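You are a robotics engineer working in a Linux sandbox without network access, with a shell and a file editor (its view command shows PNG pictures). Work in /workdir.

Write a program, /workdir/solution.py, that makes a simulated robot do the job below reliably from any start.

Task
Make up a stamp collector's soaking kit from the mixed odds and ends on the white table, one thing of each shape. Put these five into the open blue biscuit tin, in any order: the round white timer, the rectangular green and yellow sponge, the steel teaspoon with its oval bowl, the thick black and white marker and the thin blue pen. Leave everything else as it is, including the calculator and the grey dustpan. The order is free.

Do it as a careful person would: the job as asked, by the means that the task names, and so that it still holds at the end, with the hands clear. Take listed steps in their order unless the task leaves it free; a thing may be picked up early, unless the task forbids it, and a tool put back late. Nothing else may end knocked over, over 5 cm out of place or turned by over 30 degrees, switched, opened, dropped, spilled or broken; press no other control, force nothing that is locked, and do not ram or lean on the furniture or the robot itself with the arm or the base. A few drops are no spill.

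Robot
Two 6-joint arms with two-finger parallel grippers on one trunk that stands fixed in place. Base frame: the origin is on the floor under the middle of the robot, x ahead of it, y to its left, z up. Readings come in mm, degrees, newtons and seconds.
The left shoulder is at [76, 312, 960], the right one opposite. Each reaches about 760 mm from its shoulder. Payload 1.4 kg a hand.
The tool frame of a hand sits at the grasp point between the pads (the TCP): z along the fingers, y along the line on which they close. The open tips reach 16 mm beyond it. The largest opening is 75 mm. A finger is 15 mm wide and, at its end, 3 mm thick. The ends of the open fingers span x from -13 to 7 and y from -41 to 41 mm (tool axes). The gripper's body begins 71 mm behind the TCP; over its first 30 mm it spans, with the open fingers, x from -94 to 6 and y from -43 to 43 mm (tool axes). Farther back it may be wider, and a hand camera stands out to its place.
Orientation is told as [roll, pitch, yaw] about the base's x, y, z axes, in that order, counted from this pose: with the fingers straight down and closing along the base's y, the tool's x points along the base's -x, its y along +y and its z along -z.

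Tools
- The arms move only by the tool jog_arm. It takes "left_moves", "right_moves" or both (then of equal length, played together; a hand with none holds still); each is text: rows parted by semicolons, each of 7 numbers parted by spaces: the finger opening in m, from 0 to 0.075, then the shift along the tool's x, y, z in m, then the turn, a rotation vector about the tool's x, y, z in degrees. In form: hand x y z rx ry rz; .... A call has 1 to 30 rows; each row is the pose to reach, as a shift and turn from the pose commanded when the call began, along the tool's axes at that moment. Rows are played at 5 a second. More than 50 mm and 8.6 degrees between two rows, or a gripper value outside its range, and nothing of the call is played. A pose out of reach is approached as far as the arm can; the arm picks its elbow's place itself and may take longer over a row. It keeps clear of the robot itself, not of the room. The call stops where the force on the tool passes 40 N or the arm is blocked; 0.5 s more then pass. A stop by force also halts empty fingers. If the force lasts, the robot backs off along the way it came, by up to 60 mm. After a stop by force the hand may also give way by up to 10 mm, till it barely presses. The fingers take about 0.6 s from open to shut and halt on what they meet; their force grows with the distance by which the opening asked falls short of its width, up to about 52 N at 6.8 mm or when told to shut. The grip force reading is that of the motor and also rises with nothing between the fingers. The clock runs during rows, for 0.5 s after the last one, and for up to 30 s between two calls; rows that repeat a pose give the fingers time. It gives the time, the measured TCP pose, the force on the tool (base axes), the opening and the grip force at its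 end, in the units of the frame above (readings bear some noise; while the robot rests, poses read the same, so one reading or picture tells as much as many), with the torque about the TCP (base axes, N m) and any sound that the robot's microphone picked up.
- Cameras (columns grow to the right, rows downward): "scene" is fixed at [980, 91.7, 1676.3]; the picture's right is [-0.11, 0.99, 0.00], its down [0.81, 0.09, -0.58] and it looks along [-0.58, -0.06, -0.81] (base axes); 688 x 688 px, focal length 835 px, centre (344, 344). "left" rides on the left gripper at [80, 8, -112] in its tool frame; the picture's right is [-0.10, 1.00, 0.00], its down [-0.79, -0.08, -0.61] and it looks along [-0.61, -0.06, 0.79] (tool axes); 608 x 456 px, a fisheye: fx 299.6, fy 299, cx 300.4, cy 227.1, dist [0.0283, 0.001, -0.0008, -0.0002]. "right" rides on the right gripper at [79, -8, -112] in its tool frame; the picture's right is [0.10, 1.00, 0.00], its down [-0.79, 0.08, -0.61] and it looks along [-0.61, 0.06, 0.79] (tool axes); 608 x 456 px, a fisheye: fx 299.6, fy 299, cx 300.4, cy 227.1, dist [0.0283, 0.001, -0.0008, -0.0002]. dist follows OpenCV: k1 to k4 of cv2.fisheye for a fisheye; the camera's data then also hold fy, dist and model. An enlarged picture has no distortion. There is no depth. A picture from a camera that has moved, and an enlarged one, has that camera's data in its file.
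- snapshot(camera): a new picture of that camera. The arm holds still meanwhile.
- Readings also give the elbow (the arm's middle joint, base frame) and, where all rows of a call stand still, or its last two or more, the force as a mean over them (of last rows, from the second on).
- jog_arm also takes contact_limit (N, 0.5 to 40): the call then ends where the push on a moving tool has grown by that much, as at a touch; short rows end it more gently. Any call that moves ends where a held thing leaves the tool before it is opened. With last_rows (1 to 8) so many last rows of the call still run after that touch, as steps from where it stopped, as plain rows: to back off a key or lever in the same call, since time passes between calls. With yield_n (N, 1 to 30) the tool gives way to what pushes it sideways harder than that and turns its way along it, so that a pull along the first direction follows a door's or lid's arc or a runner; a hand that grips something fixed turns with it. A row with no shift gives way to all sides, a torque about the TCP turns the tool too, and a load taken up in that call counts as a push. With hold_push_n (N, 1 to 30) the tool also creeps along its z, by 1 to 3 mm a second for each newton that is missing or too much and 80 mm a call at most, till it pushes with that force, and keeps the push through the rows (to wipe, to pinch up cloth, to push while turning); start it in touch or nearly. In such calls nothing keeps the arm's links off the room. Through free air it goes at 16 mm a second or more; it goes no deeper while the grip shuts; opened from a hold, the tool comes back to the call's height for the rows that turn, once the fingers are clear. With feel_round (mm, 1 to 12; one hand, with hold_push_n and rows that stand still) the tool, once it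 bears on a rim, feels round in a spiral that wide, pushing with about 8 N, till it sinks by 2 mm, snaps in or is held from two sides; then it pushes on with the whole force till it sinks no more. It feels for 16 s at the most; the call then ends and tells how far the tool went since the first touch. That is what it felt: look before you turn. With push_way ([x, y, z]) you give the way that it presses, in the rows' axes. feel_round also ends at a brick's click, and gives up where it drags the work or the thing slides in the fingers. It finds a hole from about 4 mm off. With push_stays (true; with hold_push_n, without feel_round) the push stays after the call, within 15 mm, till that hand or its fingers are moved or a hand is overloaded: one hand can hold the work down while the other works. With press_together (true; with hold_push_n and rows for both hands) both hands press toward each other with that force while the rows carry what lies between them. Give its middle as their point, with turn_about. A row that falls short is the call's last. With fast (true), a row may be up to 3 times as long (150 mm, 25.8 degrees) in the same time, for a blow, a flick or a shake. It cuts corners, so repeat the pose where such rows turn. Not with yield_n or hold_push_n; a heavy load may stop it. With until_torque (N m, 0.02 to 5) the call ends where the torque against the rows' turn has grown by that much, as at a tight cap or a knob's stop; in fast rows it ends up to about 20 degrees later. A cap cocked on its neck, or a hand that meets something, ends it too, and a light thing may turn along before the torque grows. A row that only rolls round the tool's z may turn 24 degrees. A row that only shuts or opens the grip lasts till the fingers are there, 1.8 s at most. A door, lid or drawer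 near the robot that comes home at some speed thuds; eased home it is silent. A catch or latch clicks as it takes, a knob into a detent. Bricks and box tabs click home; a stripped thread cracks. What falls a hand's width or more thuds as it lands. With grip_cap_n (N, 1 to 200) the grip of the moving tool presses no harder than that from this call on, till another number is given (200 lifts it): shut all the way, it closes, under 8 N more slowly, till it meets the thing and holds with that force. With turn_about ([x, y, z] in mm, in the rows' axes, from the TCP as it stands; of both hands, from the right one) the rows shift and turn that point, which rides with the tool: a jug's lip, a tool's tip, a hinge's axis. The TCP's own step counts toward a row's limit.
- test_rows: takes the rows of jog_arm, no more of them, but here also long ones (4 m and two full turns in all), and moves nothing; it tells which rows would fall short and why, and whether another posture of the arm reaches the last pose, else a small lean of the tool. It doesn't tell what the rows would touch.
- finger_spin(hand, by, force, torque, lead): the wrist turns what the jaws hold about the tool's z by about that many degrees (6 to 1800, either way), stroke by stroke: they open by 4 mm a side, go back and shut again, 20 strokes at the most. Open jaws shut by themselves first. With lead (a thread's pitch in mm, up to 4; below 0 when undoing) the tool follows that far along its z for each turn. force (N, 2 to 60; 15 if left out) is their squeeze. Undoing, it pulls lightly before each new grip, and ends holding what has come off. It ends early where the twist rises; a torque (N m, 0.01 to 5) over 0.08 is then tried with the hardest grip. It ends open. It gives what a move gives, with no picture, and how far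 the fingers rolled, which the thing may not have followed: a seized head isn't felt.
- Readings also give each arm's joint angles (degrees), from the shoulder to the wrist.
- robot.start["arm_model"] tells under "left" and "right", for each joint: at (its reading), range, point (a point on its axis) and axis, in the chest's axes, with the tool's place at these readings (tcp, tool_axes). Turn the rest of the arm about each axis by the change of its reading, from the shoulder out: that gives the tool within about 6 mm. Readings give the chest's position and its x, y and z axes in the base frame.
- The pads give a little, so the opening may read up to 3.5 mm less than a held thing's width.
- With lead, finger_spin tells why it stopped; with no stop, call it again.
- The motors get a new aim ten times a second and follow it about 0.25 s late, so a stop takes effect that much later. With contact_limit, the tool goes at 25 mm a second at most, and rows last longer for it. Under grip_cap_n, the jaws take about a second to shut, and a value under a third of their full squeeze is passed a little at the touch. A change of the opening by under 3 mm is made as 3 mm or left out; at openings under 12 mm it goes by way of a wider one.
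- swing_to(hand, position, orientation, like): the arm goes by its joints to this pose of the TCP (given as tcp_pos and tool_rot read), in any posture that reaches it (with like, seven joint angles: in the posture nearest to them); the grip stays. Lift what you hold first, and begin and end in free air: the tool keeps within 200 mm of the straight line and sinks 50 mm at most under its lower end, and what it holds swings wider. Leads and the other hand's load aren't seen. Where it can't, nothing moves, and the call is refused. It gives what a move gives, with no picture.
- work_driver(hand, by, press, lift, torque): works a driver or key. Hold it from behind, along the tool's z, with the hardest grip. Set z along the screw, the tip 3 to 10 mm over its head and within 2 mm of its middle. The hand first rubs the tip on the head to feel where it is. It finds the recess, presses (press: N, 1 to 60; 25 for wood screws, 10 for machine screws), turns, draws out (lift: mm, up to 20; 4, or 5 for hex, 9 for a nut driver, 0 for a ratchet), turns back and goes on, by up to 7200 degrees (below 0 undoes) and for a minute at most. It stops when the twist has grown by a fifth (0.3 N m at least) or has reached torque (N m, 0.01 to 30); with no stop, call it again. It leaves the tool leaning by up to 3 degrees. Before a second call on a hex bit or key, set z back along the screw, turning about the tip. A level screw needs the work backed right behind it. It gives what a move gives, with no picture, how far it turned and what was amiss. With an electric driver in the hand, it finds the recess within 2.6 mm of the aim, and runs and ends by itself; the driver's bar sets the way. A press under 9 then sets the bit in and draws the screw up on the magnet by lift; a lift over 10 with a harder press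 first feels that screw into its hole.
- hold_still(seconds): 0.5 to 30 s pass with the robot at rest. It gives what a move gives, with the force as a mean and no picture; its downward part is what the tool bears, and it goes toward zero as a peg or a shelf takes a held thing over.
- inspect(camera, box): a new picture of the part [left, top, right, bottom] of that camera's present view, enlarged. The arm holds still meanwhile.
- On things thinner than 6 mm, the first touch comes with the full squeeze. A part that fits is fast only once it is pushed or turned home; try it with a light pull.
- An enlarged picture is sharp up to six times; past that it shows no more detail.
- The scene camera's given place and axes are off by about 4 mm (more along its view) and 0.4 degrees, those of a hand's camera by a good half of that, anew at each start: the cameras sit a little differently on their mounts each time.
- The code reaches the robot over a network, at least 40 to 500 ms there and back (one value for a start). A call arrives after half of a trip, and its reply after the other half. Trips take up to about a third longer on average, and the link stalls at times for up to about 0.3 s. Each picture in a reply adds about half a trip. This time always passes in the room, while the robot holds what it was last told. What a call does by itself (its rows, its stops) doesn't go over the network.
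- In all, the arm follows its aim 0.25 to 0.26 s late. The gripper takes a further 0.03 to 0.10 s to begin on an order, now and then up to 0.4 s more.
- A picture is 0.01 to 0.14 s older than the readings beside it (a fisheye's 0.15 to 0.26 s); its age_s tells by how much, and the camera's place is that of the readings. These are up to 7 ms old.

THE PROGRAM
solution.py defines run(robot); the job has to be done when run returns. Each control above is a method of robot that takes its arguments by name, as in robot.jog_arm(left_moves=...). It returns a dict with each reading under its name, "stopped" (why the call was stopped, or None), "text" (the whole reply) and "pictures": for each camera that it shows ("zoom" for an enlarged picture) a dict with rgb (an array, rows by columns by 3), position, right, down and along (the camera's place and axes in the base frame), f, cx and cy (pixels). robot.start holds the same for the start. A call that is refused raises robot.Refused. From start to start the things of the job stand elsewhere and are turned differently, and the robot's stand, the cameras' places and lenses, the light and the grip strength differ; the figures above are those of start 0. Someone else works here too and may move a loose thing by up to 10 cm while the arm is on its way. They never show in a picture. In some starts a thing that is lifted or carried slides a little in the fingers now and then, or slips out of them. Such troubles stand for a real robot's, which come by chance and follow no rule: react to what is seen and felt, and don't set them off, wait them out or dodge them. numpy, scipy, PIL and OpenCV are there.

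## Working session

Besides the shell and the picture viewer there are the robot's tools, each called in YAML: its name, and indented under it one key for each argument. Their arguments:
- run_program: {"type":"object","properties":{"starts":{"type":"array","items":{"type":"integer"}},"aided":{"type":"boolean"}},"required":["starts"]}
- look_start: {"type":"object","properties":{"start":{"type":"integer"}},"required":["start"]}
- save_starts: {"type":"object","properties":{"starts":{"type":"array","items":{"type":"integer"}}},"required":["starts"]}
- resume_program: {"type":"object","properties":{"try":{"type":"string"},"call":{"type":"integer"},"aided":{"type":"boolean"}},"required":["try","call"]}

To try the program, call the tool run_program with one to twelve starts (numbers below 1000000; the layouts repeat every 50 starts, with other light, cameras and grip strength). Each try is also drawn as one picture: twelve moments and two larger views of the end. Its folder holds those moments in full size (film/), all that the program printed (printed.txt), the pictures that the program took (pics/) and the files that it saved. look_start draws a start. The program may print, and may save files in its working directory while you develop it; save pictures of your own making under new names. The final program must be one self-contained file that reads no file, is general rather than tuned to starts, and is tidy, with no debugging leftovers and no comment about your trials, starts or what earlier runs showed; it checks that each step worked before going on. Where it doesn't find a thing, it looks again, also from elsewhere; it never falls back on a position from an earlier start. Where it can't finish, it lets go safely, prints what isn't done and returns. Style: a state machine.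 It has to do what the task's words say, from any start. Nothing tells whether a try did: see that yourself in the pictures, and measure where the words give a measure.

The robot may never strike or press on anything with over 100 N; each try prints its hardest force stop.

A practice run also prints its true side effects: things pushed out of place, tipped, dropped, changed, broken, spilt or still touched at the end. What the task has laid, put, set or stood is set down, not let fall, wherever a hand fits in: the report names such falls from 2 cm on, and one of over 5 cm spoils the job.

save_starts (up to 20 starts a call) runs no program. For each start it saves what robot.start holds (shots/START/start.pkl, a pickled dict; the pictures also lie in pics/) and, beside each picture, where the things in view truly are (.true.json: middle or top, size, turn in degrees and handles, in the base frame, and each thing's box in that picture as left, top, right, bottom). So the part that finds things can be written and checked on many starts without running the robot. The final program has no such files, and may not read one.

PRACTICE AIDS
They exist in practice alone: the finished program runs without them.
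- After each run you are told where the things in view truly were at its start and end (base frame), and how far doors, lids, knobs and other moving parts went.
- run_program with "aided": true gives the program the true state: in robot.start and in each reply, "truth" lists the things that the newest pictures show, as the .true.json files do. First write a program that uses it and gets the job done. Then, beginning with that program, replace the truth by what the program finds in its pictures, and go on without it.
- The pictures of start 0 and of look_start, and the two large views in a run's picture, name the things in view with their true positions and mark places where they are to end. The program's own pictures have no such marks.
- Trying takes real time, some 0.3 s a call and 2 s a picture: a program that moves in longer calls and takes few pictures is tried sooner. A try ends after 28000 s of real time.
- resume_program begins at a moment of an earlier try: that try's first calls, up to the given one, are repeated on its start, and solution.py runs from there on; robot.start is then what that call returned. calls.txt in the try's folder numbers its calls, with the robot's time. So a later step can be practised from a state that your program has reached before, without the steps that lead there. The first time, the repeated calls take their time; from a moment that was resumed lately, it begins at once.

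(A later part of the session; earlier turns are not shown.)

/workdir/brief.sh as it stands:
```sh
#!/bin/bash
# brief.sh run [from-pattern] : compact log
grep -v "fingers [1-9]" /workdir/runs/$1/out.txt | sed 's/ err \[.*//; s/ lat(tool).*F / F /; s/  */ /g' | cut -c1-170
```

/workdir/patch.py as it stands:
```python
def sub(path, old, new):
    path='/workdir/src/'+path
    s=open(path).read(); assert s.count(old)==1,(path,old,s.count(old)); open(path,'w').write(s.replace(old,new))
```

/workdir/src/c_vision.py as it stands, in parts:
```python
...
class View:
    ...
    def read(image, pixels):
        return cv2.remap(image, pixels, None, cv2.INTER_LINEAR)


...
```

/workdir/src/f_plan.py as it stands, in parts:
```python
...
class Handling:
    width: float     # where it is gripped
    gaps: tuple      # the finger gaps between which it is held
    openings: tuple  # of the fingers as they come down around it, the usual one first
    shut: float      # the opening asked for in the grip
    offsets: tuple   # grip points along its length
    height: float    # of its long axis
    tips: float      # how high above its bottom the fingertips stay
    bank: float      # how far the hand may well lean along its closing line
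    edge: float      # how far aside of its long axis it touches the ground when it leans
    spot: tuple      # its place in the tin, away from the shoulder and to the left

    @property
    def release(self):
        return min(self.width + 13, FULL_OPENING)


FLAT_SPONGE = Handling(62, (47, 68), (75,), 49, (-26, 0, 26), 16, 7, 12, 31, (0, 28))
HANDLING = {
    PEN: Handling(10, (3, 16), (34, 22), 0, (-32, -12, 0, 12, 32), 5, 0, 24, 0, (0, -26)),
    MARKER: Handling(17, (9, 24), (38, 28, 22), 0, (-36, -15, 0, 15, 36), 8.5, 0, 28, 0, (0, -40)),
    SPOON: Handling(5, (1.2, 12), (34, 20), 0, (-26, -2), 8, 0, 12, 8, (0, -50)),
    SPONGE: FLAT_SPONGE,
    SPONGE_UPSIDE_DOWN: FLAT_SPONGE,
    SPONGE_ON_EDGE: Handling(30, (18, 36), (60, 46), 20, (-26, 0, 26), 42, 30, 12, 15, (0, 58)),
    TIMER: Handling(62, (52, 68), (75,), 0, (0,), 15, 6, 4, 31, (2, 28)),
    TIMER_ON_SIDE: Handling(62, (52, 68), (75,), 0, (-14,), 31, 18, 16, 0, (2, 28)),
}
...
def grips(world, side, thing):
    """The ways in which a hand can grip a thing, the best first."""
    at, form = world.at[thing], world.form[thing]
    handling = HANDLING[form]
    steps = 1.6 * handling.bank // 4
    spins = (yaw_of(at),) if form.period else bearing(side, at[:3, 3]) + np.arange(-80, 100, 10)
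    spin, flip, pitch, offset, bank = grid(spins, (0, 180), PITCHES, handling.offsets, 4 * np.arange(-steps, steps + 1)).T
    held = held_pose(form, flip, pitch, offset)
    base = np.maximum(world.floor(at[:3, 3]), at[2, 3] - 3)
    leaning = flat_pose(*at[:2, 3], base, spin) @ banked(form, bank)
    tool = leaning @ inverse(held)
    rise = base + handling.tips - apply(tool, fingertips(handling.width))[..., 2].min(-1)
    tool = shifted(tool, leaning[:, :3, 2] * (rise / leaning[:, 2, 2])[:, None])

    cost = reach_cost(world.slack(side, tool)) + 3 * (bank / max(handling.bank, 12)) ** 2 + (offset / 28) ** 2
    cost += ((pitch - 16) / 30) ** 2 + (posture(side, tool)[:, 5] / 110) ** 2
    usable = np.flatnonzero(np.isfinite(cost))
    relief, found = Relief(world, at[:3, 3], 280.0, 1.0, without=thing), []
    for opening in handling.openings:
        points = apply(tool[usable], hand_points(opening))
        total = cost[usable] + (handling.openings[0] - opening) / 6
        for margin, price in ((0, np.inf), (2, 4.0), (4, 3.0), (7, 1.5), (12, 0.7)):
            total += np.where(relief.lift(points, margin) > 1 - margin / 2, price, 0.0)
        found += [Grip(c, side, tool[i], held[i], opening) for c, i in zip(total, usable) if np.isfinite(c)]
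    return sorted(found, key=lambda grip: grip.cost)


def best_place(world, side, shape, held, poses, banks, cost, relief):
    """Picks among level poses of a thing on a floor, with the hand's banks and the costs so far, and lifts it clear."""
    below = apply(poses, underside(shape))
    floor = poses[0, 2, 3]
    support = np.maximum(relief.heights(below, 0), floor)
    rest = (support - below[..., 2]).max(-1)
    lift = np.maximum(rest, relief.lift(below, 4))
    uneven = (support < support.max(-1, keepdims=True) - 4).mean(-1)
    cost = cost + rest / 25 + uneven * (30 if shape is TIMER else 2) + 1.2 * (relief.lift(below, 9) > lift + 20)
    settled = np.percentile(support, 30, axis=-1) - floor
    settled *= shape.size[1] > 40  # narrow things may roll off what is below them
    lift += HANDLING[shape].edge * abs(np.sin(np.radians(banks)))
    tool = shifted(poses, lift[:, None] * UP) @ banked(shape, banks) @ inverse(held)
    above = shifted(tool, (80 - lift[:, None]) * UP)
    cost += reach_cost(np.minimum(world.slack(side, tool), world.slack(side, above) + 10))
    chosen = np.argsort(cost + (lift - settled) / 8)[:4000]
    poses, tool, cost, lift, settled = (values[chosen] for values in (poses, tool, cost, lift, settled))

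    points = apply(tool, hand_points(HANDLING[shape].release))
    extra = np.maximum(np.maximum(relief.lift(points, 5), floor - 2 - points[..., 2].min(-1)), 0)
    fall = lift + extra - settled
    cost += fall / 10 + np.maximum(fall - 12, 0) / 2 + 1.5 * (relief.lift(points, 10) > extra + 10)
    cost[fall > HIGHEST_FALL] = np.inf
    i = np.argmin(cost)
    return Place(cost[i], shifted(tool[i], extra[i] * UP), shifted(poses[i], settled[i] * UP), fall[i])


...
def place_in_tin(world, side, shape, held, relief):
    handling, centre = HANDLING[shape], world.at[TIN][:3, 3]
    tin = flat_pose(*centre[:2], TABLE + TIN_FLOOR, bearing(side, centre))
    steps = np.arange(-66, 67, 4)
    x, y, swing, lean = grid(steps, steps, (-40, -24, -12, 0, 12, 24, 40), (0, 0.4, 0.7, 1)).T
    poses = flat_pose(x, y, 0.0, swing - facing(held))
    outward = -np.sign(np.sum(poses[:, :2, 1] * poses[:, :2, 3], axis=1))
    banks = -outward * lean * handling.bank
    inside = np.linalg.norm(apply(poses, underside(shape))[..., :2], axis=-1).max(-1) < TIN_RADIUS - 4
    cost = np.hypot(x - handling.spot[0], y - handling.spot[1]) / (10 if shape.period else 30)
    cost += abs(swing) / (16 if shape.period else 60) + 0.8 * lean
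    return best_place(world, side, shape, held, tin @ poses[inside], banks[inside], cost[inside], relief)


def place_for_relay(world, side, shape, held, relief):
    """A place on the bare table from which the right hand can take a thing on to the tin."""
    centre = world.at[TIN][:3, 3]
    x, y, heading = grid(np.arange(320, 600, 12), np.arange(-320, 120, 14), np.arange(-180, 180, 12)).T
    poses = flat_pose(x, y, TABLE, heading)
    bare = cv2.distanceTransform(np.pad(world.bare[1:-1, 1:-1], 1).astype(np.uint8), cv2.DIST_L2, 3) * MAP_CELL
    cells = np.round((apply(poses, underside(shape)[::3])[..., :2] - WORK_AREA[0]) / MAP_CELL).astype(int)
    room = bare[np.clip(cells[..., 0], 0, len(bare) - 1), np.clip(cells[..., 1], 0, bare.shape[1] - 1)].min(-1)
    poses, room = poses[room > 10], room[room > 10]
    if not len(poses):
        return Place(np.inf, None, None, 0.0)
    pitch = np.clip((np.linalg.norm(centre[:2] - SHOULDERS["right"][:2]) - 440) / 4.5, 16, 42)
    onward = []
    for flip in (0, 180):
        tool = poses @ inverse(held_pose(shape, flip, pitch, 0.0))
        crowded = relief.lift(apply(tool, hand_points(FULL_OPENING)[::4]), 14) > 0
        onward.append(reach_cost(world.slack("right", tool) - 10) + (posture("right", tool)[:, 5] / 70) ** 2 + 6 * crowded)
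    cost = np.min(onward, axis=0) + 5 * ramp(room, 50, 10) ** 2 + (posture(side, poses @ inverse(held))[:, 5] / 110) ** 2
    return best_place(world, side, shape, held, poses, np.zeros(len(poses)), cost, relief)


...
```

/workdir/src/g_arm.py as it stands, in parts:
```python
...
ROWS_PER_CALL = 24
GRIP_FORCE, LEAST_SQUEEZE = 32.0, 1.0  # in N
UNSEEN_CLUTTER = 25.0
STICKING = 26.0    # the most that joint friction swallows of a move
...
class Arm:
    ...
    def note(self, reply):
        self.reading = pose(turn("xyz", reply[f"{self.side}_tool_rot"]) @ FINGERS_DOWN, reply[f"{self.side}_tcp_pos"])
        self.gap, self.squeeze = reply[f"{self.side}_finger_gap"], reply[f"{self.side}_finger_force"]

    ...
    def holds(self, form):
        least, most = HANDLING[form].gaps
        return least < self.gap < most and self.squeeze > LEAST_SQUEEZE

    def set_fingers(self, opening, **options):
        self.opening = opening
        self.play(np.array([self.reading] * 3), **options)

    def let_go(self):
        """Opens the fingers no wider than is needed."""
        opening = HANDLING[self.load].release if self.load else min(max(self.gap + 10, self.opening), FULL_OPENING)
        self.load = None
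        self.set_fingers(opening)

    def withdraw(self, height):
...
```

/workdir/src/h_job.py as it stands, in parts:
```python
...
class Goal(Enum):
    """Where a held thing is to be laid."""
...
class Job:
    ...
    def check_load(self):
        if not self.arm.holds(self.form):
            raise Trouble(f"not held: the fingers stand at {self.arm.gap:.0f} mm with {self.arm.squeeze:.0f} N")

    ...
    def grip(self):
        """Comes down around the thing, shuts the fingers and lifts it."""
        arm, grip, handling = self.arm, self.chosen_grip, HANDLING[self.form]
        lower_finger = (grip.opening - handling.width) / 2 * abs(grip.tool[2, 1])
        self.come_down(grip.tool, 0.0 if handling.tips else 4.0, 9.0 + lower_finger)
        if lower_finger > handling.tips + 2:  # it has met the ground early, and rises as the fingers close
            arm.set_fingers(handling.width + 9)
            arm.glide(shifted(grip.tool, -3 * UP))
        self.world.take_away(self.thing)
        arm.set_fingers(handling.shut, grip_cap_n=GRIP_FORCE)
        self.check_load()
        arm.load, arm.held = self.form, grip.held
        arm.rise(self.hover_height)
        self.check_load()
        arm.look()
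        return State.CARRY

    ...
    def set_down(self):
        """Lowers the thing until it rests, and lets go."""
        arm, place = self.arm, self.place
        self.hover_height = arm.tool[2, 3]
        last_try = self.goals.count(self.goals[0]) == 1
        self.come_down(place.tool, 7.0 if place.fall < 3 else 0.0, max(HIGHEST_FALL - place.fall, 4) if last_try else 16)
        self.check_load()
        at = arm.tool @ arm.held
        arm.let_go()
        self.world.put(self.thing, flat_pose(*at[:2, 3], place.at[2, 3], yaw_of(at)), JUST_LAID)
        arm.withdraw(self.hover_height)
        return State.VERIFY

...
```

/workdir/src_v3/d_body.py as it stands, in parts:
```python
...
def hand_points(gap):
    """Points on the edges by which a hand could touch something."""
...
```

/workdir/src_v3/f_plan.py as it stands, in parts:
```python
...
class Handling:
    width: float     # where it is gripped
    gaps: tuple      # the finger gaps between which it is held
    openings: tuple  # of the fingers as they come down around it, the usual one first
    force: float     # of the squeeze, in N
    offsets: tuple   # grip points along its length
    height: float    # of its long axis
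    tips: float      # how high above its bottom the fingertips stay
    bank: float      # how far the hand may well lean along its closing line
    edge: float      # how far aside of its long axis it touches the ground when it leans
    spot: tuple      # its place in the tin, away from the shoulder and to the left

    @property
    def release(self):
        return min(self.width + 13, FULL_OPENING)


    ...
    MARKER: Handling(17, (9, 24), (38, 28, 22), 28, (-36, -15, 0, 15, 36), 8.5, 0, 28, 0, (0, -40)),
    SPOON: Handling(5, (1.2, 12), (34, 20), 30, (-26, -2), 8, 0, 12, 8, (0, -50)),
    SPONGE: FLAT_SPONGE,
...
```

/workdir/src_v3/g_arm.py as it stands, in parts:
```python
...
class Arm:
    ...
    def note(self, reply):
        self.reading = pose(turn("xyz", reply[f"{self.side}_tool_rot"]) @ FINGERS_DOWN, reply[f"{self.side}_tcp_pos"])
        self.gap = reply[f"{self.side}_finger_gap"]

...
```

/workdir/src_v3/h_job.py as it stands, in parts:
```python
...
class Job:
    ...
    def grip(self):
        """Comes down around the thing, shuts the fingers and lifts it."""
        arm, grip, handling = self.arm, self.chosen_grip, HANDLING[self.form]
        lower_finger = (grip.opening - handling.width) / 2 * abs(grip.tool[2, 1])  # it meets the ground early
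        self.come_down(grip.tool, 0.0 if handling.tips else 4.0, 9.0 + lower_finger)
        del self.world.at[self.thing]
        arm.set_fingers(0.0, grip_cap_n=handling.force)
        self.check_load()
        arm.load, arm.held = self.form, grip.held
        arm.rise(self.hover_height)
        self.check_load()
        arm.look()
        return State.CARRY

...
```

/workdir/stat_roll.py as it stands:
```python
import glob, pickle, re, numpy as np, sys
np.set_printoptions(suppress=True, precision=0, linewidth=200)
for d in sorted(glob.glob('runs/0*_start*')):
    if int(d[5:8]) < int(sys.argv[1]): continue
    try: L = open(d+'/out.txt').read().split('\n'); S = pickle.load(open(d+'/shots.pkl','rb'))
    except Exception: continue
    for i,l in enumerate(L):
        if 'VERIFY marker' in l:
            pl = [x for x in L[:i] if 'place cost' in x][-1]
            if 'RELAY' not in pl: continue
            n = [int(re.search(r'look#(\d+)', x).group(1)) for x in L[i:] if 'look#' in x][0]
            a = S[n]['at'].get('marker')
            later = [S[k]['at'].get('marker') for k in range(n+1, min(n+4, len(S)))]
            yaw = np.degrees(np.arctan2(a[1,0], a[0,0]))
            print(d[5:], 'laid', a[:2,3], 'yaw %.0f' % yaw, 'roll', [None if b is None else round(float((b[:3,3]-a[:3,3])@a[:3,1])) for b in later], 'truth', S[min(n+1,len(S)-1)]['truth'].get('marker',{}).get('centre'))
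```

```bash
cd /workdir && cat > p.py <<'EOF'
from patch import sub
sub('f_plan.py', "    shut: float      # the opening asked for in the grip\n", "    force: float     # of the squeeze, in N\n")
sub('f_plan.py', "Handling(62, (47, 68), (75,), 49,", "Handling(62, (20, 68), (75,), 7,")
sub('f_plan.py', "(34, 22), 0,", "(34, 22), 30,")
sub('f_plan.py', "(38, 28, 22), 0,", "(38, 28, 22), 30,")
sub('f_plan.py', "(34, 20), 0,", "(34, 20), 30,")
sub('f_plan.py', "Handling(30, (18, 36), (60, 46), 20,", "Handling(30, (8, 36), (60, 46), 7,")
sub('f_plan.py', "(75,), 0, (0,),", "(75,), 30, (0,),")
sub('f_plan.py', "(75,), 0, (-14,),", "(75,), 30, (-14,),")
sub('f_plan.py', "def best_place(world, side, shape, held, poses, banks, cost, relief):", "def best_place(world, side, shape, held, poses, banks, cost, relief, opening):")
sub('f_plan.py', "hand_points(HANDLING[shape].release))", "hand_points(opening))")
sub('f_plan.py', "banks[inside], cost[inside], relief)", "banks[inside], cost[inside], relief, handling.release)")
sub('f_plan.py', "    return best_place(world, side, shape, held, poses, np.zeros(len(poses)), cost, relief)",
 "    cost += 2.5 * (shape is MARKER) * poses[:, 1, 0] ** 2  # lying along the table's near edge, it could roll over it\n"
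 "    return best_place(world, side, shape, held, poses, np.zeros(len(poses)), cost, relief, FULL_OPENING)")
sub('g_arm.py', "GRIP_FORCE, LEAST_SQUEEZE = 32.0, 1.0  # in N\n", "")
sub('g_arm.py', """        self.gap, self.squeeze = reply[f"{self.side}_finger_gap"], reply[f"{self.side}_finger_force"]""", """        self.gap = reply[f"{self.side}_finger_gap"]""")
sub('g_arm.py', "        return least < self.gap < most and self.squeeze > LEAST_SQUEEZE", "        return least < self.gap < most")
sub('g_arm.py', '''    def let_go(self):
        """Opens the fingers no wider than is needed."""
        opening = HANDLING[self.load].release if self.load else min(max(self.gap + 10, self.opening), FULL_OPENING)
        self.load = None
        self.set_fingers(opening)
''', '''    def let_go(self, form):
        """Opens the fingers no wider than is needed."""
        self.load = None
        self.set_fingers(min(max(HANDLING[form].release, self.gap + 10, self.opening), FULL_OPENING))
''')
s=open('src/h_job.py').read().replace("arm.let_go()", "arm.let_go(self.form)"); open('src/h_job.py','w').write(s)
sub('h_job.py', """ mm with {self.arm.squeeze:.0f} N")""", """ mm")""")
sub('h_job.py', "arm.set_fingers(handling.shut, grip_cap_n=GRIP_FORCE)", "arm.set_fingers(0.0, grip_cap_n=handling.force)")
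sub('h_job.py', """        arm.let_go(self.form)
        self.world.put(""", """        arm.let_go(self.form)
        if self.goals[0] is Goal.RELAY:  # a finger that brushed it on the way up could set it rolling
            arm.set_fingers(FULL_OPENING)
        self.world.put(""")
EOF
python3 p.py && ./build.sh && cat test_plan.py | head -60
```

```text
from lib import *
import os
def world0(s):
    f=f'/tmp/w{s}.pkl'
    if not os.path.exists(f):
        st=pickle.load(open(f'shots/{s}/start.pkl','rb'));w=World()
        for sh in (scene_shot(st['pictures']['scene']),hand_shot0(st,'right'),hand_shot0(st,'left')): w.observe(sh,[x for x in SHAPES[:-1] if x not in w.at])
        pickle.dump(({k.name:v for k,v in w.at.items()},w.error,w.bare),open(f,'wb'))
    at,err,bare=pickle.load(open(f,'rb'));w=World();w.at={x:at[x.name] for x in SHAPES if x.name in at};w.error=err;w.bare=bare
    T=start_truth(s);w.at[SPOON]=T[SPOON]
    for x in (PEN,SPOON):
        m=np.zeros(bare.shape,'u1');cv2.fillConvexPoly(m,cv2.convexHull(((body(x,w.at[x])[:,1::-1]-WORK_AREA[0][::-1])/4).astype('i')),1)
        w.bare|=(cv2.dilate(m,np.ones((9,9)))>0)&(cv2.morphologyEx(bare.astype('u1'),cv2.MORPH_CLOSE,np.ones((15,15)))>0)
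    return w
if __name__=='__main__':
  exec(os.environ.get('X',''))
  for s in map(int,sys.argv[1:]):
    w=world0(s);exec(os.environ.get('W',''));t0=time.time();c=w.at[TIN][:3,3];tin=flat_pose(*c[:2],754,bearing('right',c))
    o=f'{s:2d} r{np.hypot(c[0]-60,c[1]+300):.0f}'
    im=np.dstack([cv2.resize(w.bare.astype('u1')*90,None,fx=2,fy=2)]*3)
    def dr(x,col):
        for part in w.form[x].parts: cv2.polylines(im,[cv2.convexHull(((apply(w.at[x],part.points)[:,1::-1]-WORK_AREA[0][::-1])/2).astype('i'))],True,col)
    for x in w.at: dr(x,(160,160,160))
    for x,col in zip(KIT,[(255,80,0),(255,255,255),(0,255,0),(0,0,255),(0,255,255)]):
        o+=' | '+x.name[:3]
        for k in range(2):
            m=plan_move(w,x,True,k==0)
            if m is None: o+=' FAIL';break
            g,tt=m;p=plan_place(w,g.side,x,g.held,tt);ps=posture(g.side,g.tool)
            pitch=np.degrees(np.arcsin(abs(g.held[0,2])));bank=np.degrees(np.arcsin(g.tool[2,1]))
            o+=f' {g.side[0].upper()}{g.cost:.0f}'+f'>{p.cost:.0f}'*tt
            w.at[x]=p.at;dr(x,col)
            if tt: q=apply(inverse(tin),w.at[x][None,:3,3])[0];o+=' f%.0f(%.0f,%.0f,%.0f)b%.0f'%(p.fall,*q,np.degrees(np.arcsin(p.tool[2,1])));break
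    print(o,'%.0fs'%(time.time()-t0),flush=True);cv2.putText(im,str(s),(2,12),0,.4,(0,255,0));cv2.imwrite(f'/tmp/plan{s:02d}.png',im[:,40:-40])
```

run_program:
  starts: [59,70,71,72,73,74,75,77,78,79]
  aided: true

```text
start 59: the program ran to its end; ended at 492 s after 327 calls; force stops 0; side effects: none; picture: runs/018_start59/film.png
truly, at the start (base frame, mm): kitchen timer middle [608.0, 230.0, 771.0], turned -90.0 degrees; biscuit tin top [668.0, -100.0, 754.0], turned -90.0 degrees; sponge middle [591.0, 125.0, 770.0]; marker pen middle [668.0, 170.0, 763.0], turned -90.0 degrees; teaspoon middle [519.0, -69.0, 757.0], turned 99.0 degrees; pen middle [526.0, -354.0, 755.0], turned 115.0 degrees
truly, at the end (base frame, mm): kitchen timer middle [659.0, -71.0, 803.0], turned -86.0 degrees; biscuit tin top [667.0, -96.0, 754.0], turned -90.0 degrees; sponge middle [645.0, -69.0, 770.0]; marker pen middle [676.0, -130.0, 764.0], turned 32.0 degrees; teaspoon middle [685.0, -146.0, 761.0], turned 25.0 degrees; pen middle [662.0, -108.0, 758.0], turned -159.0 degrees
truly, parts that move: dial turns from 0 (shut) to 355 (open) degrees: 0 at the start, 0 to 0 on the way, 0 at the end
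All five things are in the tin.

start 70: the program ran to its end; ended at 457 s after 327 calls; force stops 0; side effects: none; picture: runs/018_start70/film.png
truly, at the start (base frame, mm): kitchen timer middle [618.0, 230.0, 771.0], turned -90.0 degrees; biscuit tin top [705.0, -91.0, 754.0], turned -96.0 degrees; sponge middle [601.0, 125.0, 770.0]; marker pen middle [678.0, 170.0, 763.0], turned -90.0 degrees; teaspoon middle [469.0, -99.0, 757.0], turned -59.0 degrees; pen middle [520.0, -268.0, 755.0], turned 13.0 degrees
truly, at the end (base frame, mm): kitchen timer middle [688.0, -82.0, 809.0], turned -97.0 degrees; biscuit tin top [705.0, -91.0, 754.0], turned -96.0 degrees; sponge middle [704.0, -81.0, 776.0]; marker pen middle [729.0, -135.0, 764.0], turned 28.0 degrees; teaspoon middle [692.0, -120.0, 761.0], turned 19.0 degrees; pen middle [700.0, -100.0, 758.0], turned 23.0 degrees
truly, parts that move: dial turns from 0 (shut) to 355 (open) degrees: 0 at the start, 0 to 0.1 on the way, 0.1 at the end
All five things are in the tin.

start 71: the program ran to its end; ended at 264 s after 208 calls; force stops 0; side effects: none; picture: runs/018_start71/film.png
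truly, at the start (base frame, mm): kitchen timer middle [490.0, 183.0, 771.0], turned -90.0 degrees; biscuit tin top [550.0, -147.0, 754.0], turned -90.0 degrees; sponge middle [473.0, 78.0, 770.0]; marker pen middle [550.0, 123.0, 763.0], turned -90.0 degrees; teaspoon middle [393.0, -175.0, 757.0], turned -94.0 degrees; pen middle [483.0, -390.0, 755.0], turned 119.0 degrees; biscuit tin middle [550.0, -147.0, 792.0], turned -90.0 degrees; dial middle [490.0, 183.0, 802.0], turned to 0.0 degrees (shut 0.0, open 355.0); funnel middle [677.0, -320.0, 856.0], turned -90.0 degrees
truly, at the end (base frame, mm): kitchen timer middle [547.0, -127.0, 803.0], turned -122.0 degrees; biscuit tin top [552.0, -151.0, 754.0], turned -92.0 degrees; sponge middle [553.0, -122.0, 770.0]; marker pen middle [562.0, -176.0, 763.0], turned -170.0 degrees; teaspoon middle [568.0, -196.0, 761.0], turned -164.0 degrees; pen middle [553.0, -162.0, 759.0], turned -171.0 degrees
truly, parts that move: dial turns from 0 (shut) to 355 (open) degrees: 0 at the start, 0 to 0 on the way, 0 at the end
All five things are in the tin.

start 72: the program ran to its end; ended at 486 s after 331 calls; force stops 0; side effects: none; picture: runs/018_start72/film.png
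truly, at the start (base frame, mm): kitchen timer middle [540.0, 190.0, 771.0], turned -90.0 degrees; biscuit tin top [582.0, -130.0, 754.0], turned -101.0 degrees; sponge middle [523.0, 85.0, 770.0]; marker pen middle [600.0, 130.0, 763.0], turned -90.0 degrees; teaspoon middle [396.0, -155.0, 757.0], turned -55.0 degrees; pen middle [541.0, -364.0, 755.0], turned -68.0 degrees; biscuit tin middle [582.0, -130.0, 792.0], turned -101.0 degrees; dial middle [540.0, 190.0, 802.0], turned to 0.0 degrees (shut 0.0, open 355.0)
truly, at the end (base frame, mm): kitchen timer middle [574.0, -97.0, 803.0], turned -93.0 degrees; biscuit tin top [582.0, -133.0, 754.0], turned -101.0 degrees; sponge middle [568.0, -94.0, 770.0]; marker pen middle [595.0, -189.0, 767.0], turned -167.0 degrees; teaspoon middle [577.0, -168.0, 761.0], turned 6.0 degrees; pen middle [576.0, -138.0, 759.0], turned 18.0 degrees
truly, parts that move: dial turns from 0 (shut) to 355 (open) degrees: 0 at the start, 0 to 0 on the way, 0 at the end
aim, marker: the hand met something 11 mm early
All five things are in the tin.

start 73: the program ran to its end; ended at 408 s after 320 calls; force stops 0; side effects: none; picture: runs/018_start73/film.png
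truly, at the start (base frame, mm): kitchen timer middle [590.0, 154.0, 771.0], turned -90.0 degrees; biscuit tin top [644.0, -164.0, 754.0], turned 12.0 degrees; sponge middle [573.0, 49.0, 770.0]; marker pen middle [650.0, 94.0, 763.0], turned -90.0 degrees; teaspoon middle [452.0, -242.0, 757.0], turned 96.0 degrees; pen middle [454.0, -459.0, 755.0], turned -23.0 degrees; biscuit tin middle [644.0, -164.0, 792.0], turned 12.0 degrees
truly, at the end (base frame, mm): kitchen timer middle [635.0, -132.0, 803.0], turned -112.0 degrees; biscuit tin top [642.0, -160.0, 754.0], turned 12.0 degrees; sponge middle [630.0, -130.0, 770.0]; marker pen middle [650.0, -192.0, 768.0], turned -162.0 degrees; teaspoon middle [655.0, -205.0, 761.0], turned 14.0 degrees; pen middle [651.0, -182.0, 758.0], turned 12.0 degrees
truly, parts that move: dial turns from 0 (shut) to 355 (open) degrees: 0 at the start, 0 to 0 on the way, 0 at the end
All five things are in the tin.

start 74: the program ran to its end; ended at 416 s after 311 calls; force stops 0; side effects: none; picture: runs/018_start74/film.png
truly, at the start (base frame, mm): kitchen timer middle [540.0, 182.0, 771.0], turned -90.0 degrees; biscuit tin top [600.0, -148.0, 754.0], turned -90.0 degrees; sponge middle [523.0, 77.0, 770.0]; marker pen middle [600.0, 122.0, 763.0], turned -90.0 degrees; teaspoon middle [403.0, -236.0, 757.0], turned 19.0 degrees; pen middle [443.0, -364.0, 755.0], turned 135.0 degrees; dial middle [540.0, 182.0, 802.0], turned to 0.0 degrees (shut 0.0, open 355.0); biscuit tin middle [600.0, -148.0, 792.0], turned -90.0 degrees; dustpan middle [618.0, 122.0, 782.0], turned 180.0 degrees
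truly, at the end (base frame, mm): kitchen timer middle [584.0, -127.0, 815.0], turned -77.0 degrees; biscuit tin top [600.0, -149.0, 754.0], turned -90.0 degrees; sponge middle [592.0, -116.0, 770.0]; marker pen middle [606.0, -182.0, 764.0], turned 16.0 degrees; teaspoon middle [587.0, -169.0, 761.0], turned 24.0 degrees; pen middle [604.0, -197.0, 759.0], turned -165.0 degrees
truly, parts that move: dial turns from 0 (shut) to 355 (open) degrees: 0 at the start, 0 to 0.2 on the way, 0.1 at the end
carry, timer: the left arm was stopped: stopped in row 6 (left hand): the held thing left the tool; the commanded pose is now the measured one
All five things are in the tin.

start 75: the program ran to its end; ended at 414 s after 308 calls; force stops 0; side effects: none; picture: runs/018_start75/film.png
truly, at the start (base frame, mm): kitchen timer middle [559.0, 230.0, 771.0], turned -90.0 degrees; biscuit tin top [581.0, -108.0, 754.0], turned -170.0 degrees; sponge middle [542.0, 125.0, 770.0]; marker pen middle [619.0, 170.0, 763.0], turned -90.0 degrees; teaspoon middle [360.0, -161.0, 757.0], turned 146.0 degrees; pen middle [465.0, -328.0, 755.0], turned -84.0 degrees; biscuit tin middle [581.0, -108.0, 792.0], turned -170.0 degrees; dial middle [559.0, 230.0, 802.0], turned to 0.0 degrees (shut 0.0, open 355.0); funnel middle [677.0, -320.0, 856.0], turned -90.0 degrees
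truly, at the end (base frame, mm): kitchen timer middle [570.0, -84.0, 803.0], turned -87.0 degrees; biscuit tin top [580.0, -107.0, 754.0], turned -170.0 degrees; sponge middle [571.0, -82.0, 770.0]; marker pen middle [593.0, -136.0, 769.0], turned 18.0 degrees; teaspoon middle [596.0, -154.0, 761.0], turned -159.0 degrees; pen middle [583.0, -130.0, 758.0], turned 28.0 degrees
truly, parts that move: dial turns from 0 (shut) to 355 (open) degrees: 0 at the start, 0 to 0 on the way, 0 at the end
All five things are in the tin.

start 77: the program ran to its end; ended at 507 s after 344 calls; force stops 0; side effects: none; picture: runs/018_start77/film.png
truly, at the start (base frame, mm): kitchen timer middle [520.0, 230.0, 771.0], turned -90.0 degrees; biscuit tin top [603.0, -79.0, 754.0], turned -172.0 degrees; sponge middle [503.0, 125.0, 770.0]; marker pen middle [580.0, 170.0, 763.0], turned -90.0 degrees; teaspoon middle [433.0, -88.0, 757.0], turned -77.0 degrees; pen middle [384.0, -309.0, 755.0], turned 52.0 degrees; dial middle [520.0, 230.0, 802.0], turned to 0.0 degrees (shut 0.0, open 355.0); biscuit tin middle [603.0, -79.0, 792.0], turned -172.0 degrees
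truly, at the end (base frame, mm): kitchen timer middle [595.0, -54.0, 803.0], turned -80.0 degrees; biscuit tin top [604.0, -75.0, 754.0], turned -171.0 degrees; sponge middle [595.0, -51.0, 770.0]; marker pen middle [619.0, -106.0, 764.0], turned 15.0 degrees; teaspoon middle [621.0, -124.0, 761.0], turned -160.0 degrees; pen middle [610.0, -90.0, 759.0], turned 14.0 degrees
truly, parts that move: dial turns from 0 (shut) to 355 (open) degrees: 0 at the start, 0 to 0 on the way, 0 at the end
All five things are in the tin.

start 78: the program ran to its end; ended at 445 s after 314 calls; force stops 0; side effects: none; picture: runs/018_start78/film.png
truly, at the start (base frame, mm): kitchen timer middle [536.0, 230.0, 771.0], turned -90.0 degrees; biscuit tin top [564.0, -99.0, 754.0], turned 27.0 degrees; sponge middle [519.0, 125.0, 770.0]; marker pen middle [596.0, 170.0, 763.0], turned -90.0 degrees; teaspoon middle [338.0, -99.0, 757.0], turned 71.0 degrees; pen middle [386.0, -367.0, 755.0], turned 107.0 degrees; biscuit tin middle [564.0, -99.0, 792.0], turned 27.0 degrees; dial middle [536.0, 230.0, 802.0], turned to 0.0 degrees (shut 0.0, open 355.0)
truly, at the end (base frame, mm): kitchen timer middle [557.0, -75.0, 803.0], turned -86.0 degrees; biscuit tin top [565.0, -98.0, 754.0], turned 27.0 degrees; sponge middle [551.0, -75.0, 770.0]; marker pen middle [578.0, -131.0, 764.0], turned 23.0 degrees; teaspoon middle [581.0, -149.0, 761.0], turned 15.0 degrees; pen middle [560.0, -120.0, 760.0], turned -159.0 degrees
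truly, parts that move: dial turns from 0 (shut) to 355 (open) degrees: 0 at the start, 0 to 0 on the way, 0 at the end
All five things are in the tin.

start 79: the program ran to its end; ended at 457 s after 359 calls; force stops 0; side effects: none; picture: runs/018_start79/film.png
truly, at the start (base frame, mm): kitchen timer middle [558.0, 180.0, 771.0], turned -90.0 degrees; biscuit tin top [586.0, -160.0, 754.0], turned -162.0 degrees; sponge middle [541.0, 75.0, 770.0]; marker pen middle [618.0, 120.0, 763.0], turned -90.0 degrees; teaspoon middle [417.0, -271.0, 757.0], turned 94.0 degrees; pen middle [461.0, -412.0, 755.0], turned 13.0 degrees; biscuit tin middle [586.0, -160.0, 792.0], turned -162.0 degrees; dial middle [558.0, 180.0, 802.0], turned to 0.0 degrees (shut 0.0, open 355.0)
truly, at the end (base frame, mm): kitchen timer middle [579.0, -139.0, 803.0], turned -75.0 degrees; biscuit tin top [586.0, -162.0, 754.0], turned -162.0 degrees; sponge middle [581.0, -137.0, 770.0]; marker pen middle [596.0, -220.0, 765.0], turned -171.0 degrees; teaspoon middle [598.0, -204.0, 761.0], turned 13.0 degrees; pen middle [593.0, -183.0, 758.0], turned 15.0 degrees; funnel middle [677.0, -370.0, 856.0], turned -90.0 degrees
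truly, parts that move: dial turns from 0 (shut) to 355 (open) degrees: 0 at the start, 0 to 0 on the way, 0 at the end
grip, marker: the left arm was stopped: stopped in row 2 (left hand): the held thing left the tool; the commanded pose is now the measured one
grip, marker: the left arm was stopped: stopped in row 4 (left hand): the held thing left the tool; the commanded pose is now the measured one
All five things are in the tin.
```

```bash
cd /workdir && ./brief.sh 018_start74 | awk '/APPROACH timer/{f=1} f' | head -80; cat runs/018_start74/printed.txt
```

```text
[202] APPROACH timer
 reloc timer [537. 193. 754.] was [535. 182. 752.] 0.95/1.0 
 look#28 left +bisc0.89/0.8 +time0.95/1.0 +dust0.76/0.8
[204] AIM timer
 lower 0/0 6/10 10/7 1/4 5/4 2/2 -> left 0.6 F [6.8, -2.3, 1.5]
 look#29 left +bisc0.92/0.7 +time0.93/1.0 +dust0.74/0.8
[211] GRIP timer
 lower 17/16 13/16 14/13 8/7 3/4 4/4 5/3 -> left -2.2 F [-3.3, 0.6, 1.6]
 fingers 0.0 -> 61.3 force 26.3 moved [-0. -0.7 0. ]
 held [ 0.2 2.2 -0.1 -0.6 0.3 0.3] match 0.78 shown 0.60 n 7 gap 61.3
 look#30 left +bisc0.88/0.9 -dust1.00/0.4
[222] CARRY timer
 STOP stopped in row 6 (left hand): the held thing left the tool; the commanded pose is now the measured one | time_s: 295.5 left_tcp_pos: [517.1, 78.5, 869.2] left_tool_
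!! carry, timer: the left arm was stopped: stopped in row 6 (left hand): the held thing left the tool; the commanded pose is now the measured one
[223] RECOVER timer
 fingers 0.0 -> 16.2 force 0.0 moved [-0.9 1. -2.6]
 reloc timer FORM(np.int64(61), np.int64(62), np.int64(62)) [583. 157. 755.] was None 0.83/1.0 
 look#31 left +bisc0.87/0.7 -spon0.43/0.2 -mark0.50/0.3 -pen0.00/0.0 -dust1.00/0.5 -time0.58/1.0 +time*0.83/1.0
[228] CHOOSE timer
 grip timer left cost 0.5 RELAY xyz [570. 149. 788.] post [16. 16. 44.] slack 22 bank 0 open 75
[228] APPROACH timer
 look#32 left +time*0.89/1.0 +dust0.92/0.4
[231] AIM timer
 lower 3/7 11/6 11/4 -> left -7.5 F [4.5, -1.4, 0.4]
 look#33 left +time*0.89/1.0 +dust0.98/0.4
 look#34 left +time*0.89/1.0 +dust0.88/0.4
[237] GRIP timer
 lower 12/16 16/14 3/8 4/7 1/5 3/5 4/4 3/4 2/2 -> left -0.7 F [-6.7, 3.5, 1.7]
 fingers 0.0 -> 61.3 force 26.5 moved [ 0. 0.4 -1.8]
 held [0. 0. 0. 0. 0. 0.] match 0.78 shown 0.72 n 15 gap 61.3
 look#35 left +dust0.99/0.3
[250] CARRY timer
 held [ 0. 12.3 -0.1 4.4 0.3 -0.6] match 0.85 shown 0.68 n 15 gap 61.0
 look#36 left +bisc0.82/0.3 +dust0.73/0.5
 place cost 0.6 fall 0 RELAY xyz [408. -82. 782.] post [22. 27. 47.] slack 74
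[253] SET_DOWN timer
 lower 6/0 7/16 8/13 9/10 8/6 2/4 1/4 1/4 0/4 -0/-8 -> left 5.0 F [1.1, -1.5, 0.0]
[268] VERIFY timer
 look#37 left +bisc0.87/0.6 +time*0.84/1.0 +dust0.70/0.6
[269] CHOOSE timer
 grip timer right cost 0.4 TIN xyz [422. -74. 785.] post [ 18. -13. -33.] slack 136 bank 0 open 75
[271] APPROACH timer
 look#38 right +bisc0.86/0.7 +time*0.87/1.0 +dust0.70/0.6
[273] AIM timer
 lower 7/7 3/4 4/4 0/3 5/3 -> left -2.1 F [-2.5, -2.6, 0.1]
 look#39 right +bisc0.81/0.5 +time*0.87/1.0 +dust0.73/0.5
[279] GRIP timer
 lower 13/16 17/16 10/9 5/5 3/4 4/4 2/2 -> left -1.5 F [-0.4, -0.4, 2.1]
 fingers 0.0 -> 61.0 force 26.2 moved [0.5 0.1 0.1]
 held [ 0. 8. 0.1 7. -0.2 2.4] match 0.84 shown 0.77 n 15 gap 61.0
 look#40 right +bisc0.85/0.4 +dust0.77/0.5
[290] CARRY timer
 held [0.1 0. 0.1 0. 0.3 0.5] match 0.85 shown 0.80 n 15 gap 61.0
 look#41 right +bisc0.66/0.5 +spon0.91/0.8 +mark0.86/0.8 +pen0.84/0.9 +dust0.65/0.6 -teas0.17/0.7
 place cost 1.8 fall 0 [ 2. 30. 34.] xyz [ 570. -128. 826.] post [30. -2. -3.] slack 64
[293] SET_DOWN timer
 lower 17/16 8/10 8/7 3/4 7/4 3/4 1/4 1/3 -> left -4.7 F [-5.3, -2.5, 1.8]
[305] VERIFY timer
 look#42 right +bisc0.73/0.6 +spon0.91/0.6 +time*0.78/1.0 +mark0.83/0.8 +pen0.83/0.9 +dust0.58/0.6 -teas0.24/0.6
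[306] CHOOSE timer
[306] INSPECT timer
 look#43 right +bisc0.88/0.9 +time*0.63/1.0 +mark0.69/0.4 +dust0.80/0.9 -spon0.39/0.5 -spon*0.17/0.9 -spon*0.17/1.0 -time0.39/1.0 -pen0.22/0.7 -teas0.42/1.0
 look#44 scene +bisc0.84/1.0 +time*0.66/1.0 +mark0.76/0.4 -pen0.30/0.6 -dust0.76/0.9 -teas0.43/0.7 -spon*0.37/0.5 -spon*0.28/0.6 -time0.47/1.0
[311] REPORT timer
!! All five things are in the tin.
cpu 76 s, calls 311
carry, timer: the left arm was stopped: stopped in row 6 (left hand): the held thing left the tool; the commanded pose is now the measured one
All five things are in the tin.
```

View /workdir/runs/018_start74/film.png

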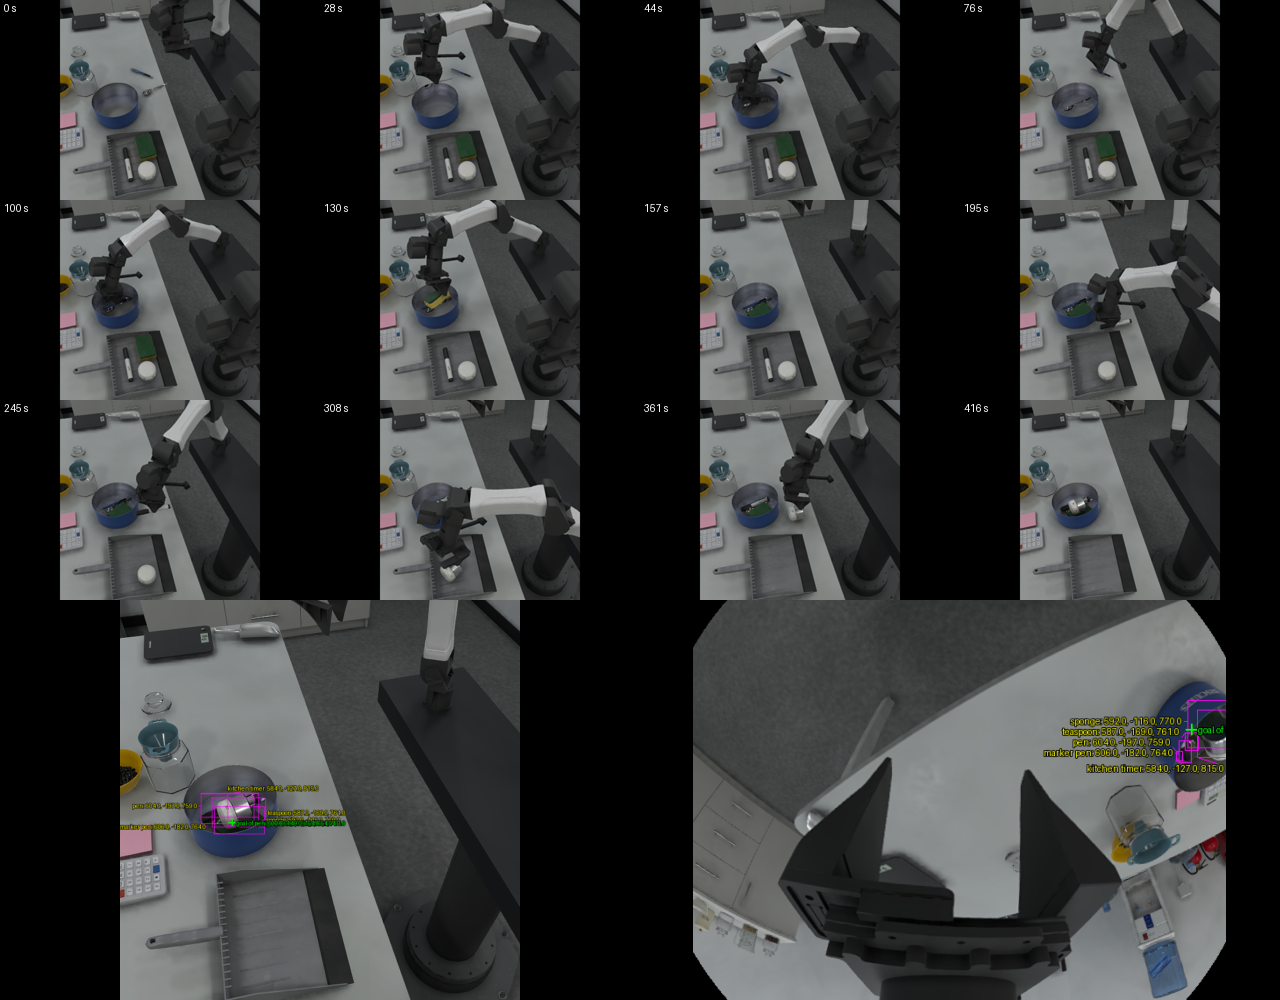

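```bash
cd /workdir && grep -v "fingers 75" runs/018_start79/out.txt | awk '/CHOOSE/{c=$0} /grip marker/{f=1} f' | sed 's/ err \[.*//; s/  */ /g' | cut -c1-200 | head -75; python3 stat_roll.py 18
```

```text
 grip marker left cost 2.2 RELAY xyz [616. 106. 773.] post [ 24. -8. -71.] slack 27 bank 20 open 38
[149] APPROACH marker
 look#23 left +bisc0.85/0.2 +time0.93/0.9 +mark0.95/0.9 +dust0.77/0.6
[152] AIM marker
 lower 15/14 6/8 8/6 3/4 2/3 -> left 0.3 lat(tool) [-0.3 3. 1.2] rot [-0.5 -0.1 0.1] F [4.1, -1.4, 0.9]
 look#24 left +time0.93/0.9 +mark0.93/1.0 +dust0.88/0.6
[158] GRIP marker
 lower 10/11 6/7 4/4 4/4 -0/4 0/4 -> left 2.1 lat(tool) [0.5 1.2 0.3] rot [-0.3 -0.1 -0. ] F [1.9, -1.1, 4.7]
 fingers 26 -> 27.2 force 0.0 moved [-0.8 0.1 -2.1]
 fingers 0.0 -> 16.6 force 26.0 moved [ 3.1 -1.3 -1.3]
 STOP stopped in row 2 (left hand): the held thing left the tool; the commanded pose is now the measured one | time_s: 216.3 left_tcp_pos: [621.0, 105.8, 844.7] left_tool_rot: [22.3, -15.1, -98.0] lef
!! grip, marker: the left arm was stopped: stopped in row 2 (left hand): the held thing left the tool; the commanded pose is now the measured one
[169] RECOVER marker
 fingers 0.0 -> 0.3 force 0.0 moved [0. 0. 0.1]
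 fingers 30 -> 30.1 force 0.0 moved [-0.2 0.3 0.4]
 reloc marker [655. 112. 753.] was None 0.90/0.9 
 look#25 left +bisc0.91/0.5 +time0.93/0.9 +dust0.85/0.8 +mark0.90/0.9
[175] CHOOSE marker
 grip timer left cost 0.0 RELAY xyz [557. 180. 776.] post [16. 0. 0.] slack 41 bank 0 open 75
[175] APPROACH timer
 look#26 left +bisc0.93/0.7 +time0.95/1.0 +mark0.71/0.8 +dust0.77/0.8
[178] AIM timer
 lower 3/5 2/4 1/4 0/4 0/4 6/4 -> left 0.7 lat(tool) [ 0.8 0.3 -0.2] rot [0.1 0.1 0.1] F [-5.1, 0.6, 0.5]
 look#27 left +bisc0.92/0.7 +time0.94/1.0 +mark0.71/0.8 +dust0.82/0.8
[185] GRIP timer
 lower 13/16 14/16 16/15 8/9 8/6 4/4 1/2 -> left 0.9 lat(tool) [-0.7 0.3 0.2] rot [ 0.1 -0.1 -0.1] F [0.0, -0.1, 1.1]
 fingers 0.0 -> 61.4 force 26.8 moved [-0. 0.2 0. ]
 held [ 0.2 -0.3 -0.1 0.7 0.1 3.1] match 0.82 shown 0.64 n 7 gap 61.4
 look#28 left +bisc0.92/0.7 +dust0.95/0.5
[196] CARRY timer
 held [0. 0. 0. 0. 0. 0.] match 0.61 shown 0.65 n 7 gap 61.4
 look#29 left +bisc0.85/0.4 +dust0.93/0.4
 place cost 0.4 fall 0 RELAY xyz [414. -55. 776.] post [ 8. 13. 56.] slack 37
[199] SET_DOWN timer
 lower 9/0 8/13 7/10 6/7 10/5 0/4 2/4 0/4 0/4 -> left -0.1 lat(tool) [-1.4 -1.5 0.4] rot [ 0.6 -0.4 -0.2] F [2.2, -3.1, 2.1]
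[213] VERIFY timer
 look#30 left +bisc0.78/0.5 +time0.83/0.9 -mark0.65/0.3 +dust0.80/0.5
[214] CHOOSE timer
 grip marker left cost 7.2 RELAY xyz [647. 99. 774.] post [ 31. -10. -79.] slack 25 bank 28 open 22
[214] APPROACH marker
 look#31 left +bisc0.65/0.3 +time0.93/0.3 +mark0.88/1.0 +dust0.79/0.7
[218] AIM marker
 lower 14/14 10/8 6/4 5/4 -> left -0.8 lat(tool) [ 1.2 -0.1 -0.4] rot [0.4 0.1 0.1] F [-10.9, 3.5, 2.0]
 look#32 left +time0.61/0.7 +mark0.84/0.9 +dust0.88/0.6
[223] GRIP marker
 lower 3/10 7/9 1/6 0/6 0/6 7/5 6/4 0/4 0/4 -> left -0.2 lat(tool) [1.4 1.6 0.5] rot [-0.6 0. 0. ] F [-10.9, 3.7, 7.2]
 fingers 0.0 -> 16.6 force 26.3 moved [ 0.1 -1.4 -0.7]
 STOP stopped in row 4 (left hand): the held thing left the tool; the commanded pose is now the measured one | time_s: 293.7 left_tcp_pos: [636.5, 101.3, 793.3] left_tool_rot: [24.3, -13.9, -105.7] le
!! grip, marker: the left arm was stopped: stopped in row 4 (left hand): the held thing left the tool; the commanded pose is now the measured one
[234] RECOVER marker
 fingers 0.0 -> 0.0 force 0.1 moved [-0.1 -0.2 0.1]
 fingers 30 -> 30.1 force 0.1 moved [-0. 0.2 -0.1]
 reloc marker [640. 118. 754.] was None 0.99/0.9 
 look#33 left +bisc0.90/0.6 -time0.59/0.3 +dust0.82/0.8 +mark0.99/0.9
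[240] CHOOSE marker
 grip marker left cost 2.8 RELAY xyz [635. 121. 773.] post [ 26. -12. -82.] slack 25 bank 24 open 38
[240] APPROACH marker
 look#34 left +bisc0.62/0.3 +mark0.97/1.0 +dust0.78/0.7
[243] AIM marker
 lower 11/14 8/9 8/6 8/4 -> left -0.7 lat(tool) [ 0. -0.4 -0.2] rot [-0.1 -0. 0. ] F [7.0, -1.9, -1.2]
 look#35 left +time0.82/0.4 +mark0.97/1.0 +dust0.87/0.7
[248] GRIP marker
 lower 5/12 10/10 7/6 -0/4 0/4 0/4 0/4 -1/-10 -> left 8.4 lat(tool) [-0.8 1.3 0.8] rot [-0.5 -0. 0.3] F [0.4, -0.5, 0.4]
 fingers 26 -> 25.9 force 0.0 moved [-3.9 1.5 -2.9]
 fingers 0.0 -> 16.0 force 27.4 moved [ 1.8 -0.6 0.6]
 held [-0. 1.2 -0.1 1. 1.1 2.3] match 0.88 shown 0.66 n 9 gap 16.0
 look#36 left -time0.71/0.3 +dust0.83/0.7
[262] CARRY marker
 held [ 0.1 -0.1 0.2 -0.2 -0.2 1.5] match 0.90 shown 0.65 n 9 gap 16.0
 look#37 left +bisc0.86/0.8 +time0.86/0.7 +dust1.00/0.3
 place cost 2.6 fall 0 RELAY xyz [405. 47. 770.] post [ 2. -17. -84.] slack 87
[264] SET_DOWN marker
 lower -1/0 10/16 10/16 17/16 17/16 15/16 10/10 6/5 5/4 1/4 0/4 -> left 0.0 lat(tool) [ 0.1 1.1 -0. ] rot [-0.2 0.1 0.1] F [-1.5, 0.6, 3.3]
 fingers 30 -> 29.8 force 0.1 moved [-0.4 0.3 -0.2]
[280] VERIFY marker
018_start59 laid [476.  30.] yaw -12 roll [-3, -3, None] truth [470.0, 30.0, 760.0]
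018_start70 laid [501.  30.] yaw -12 roll [-1, -1, -1] truth [503.0, 33.0, 760.0]
018_start72 laid [417. -27.] yaw -84 roll [0, 0, None] truth [412.0, -31.0, 760.0]
018_start73 laid [464.  16.] yaw -84 roll [1, 1, None] truth [466.0, 12.0, 760.0]
018_start74 laid [454. -28.] yaw -0 roll [-12, -15, None] truth [460.0, -26.0, 759.0]
018_start75 laid [428.   2.] yaw -0 roll [1, 1, None] truth [428.0, 5.0, 760.0]
018_start77 laid [415. -53.] yaw 60 roll [-1, -3, None] truth [421.0, -46.0, 759.0]
018_start78 laid [394. -41.] yaw 48 roll [0, 0, None] truth [396.0, -38.0, 759.0]
018_start79 laid [405.  44.] yaw -120 roll [-6, -7, None] truth [402.0, 44.0, 759.0]
```

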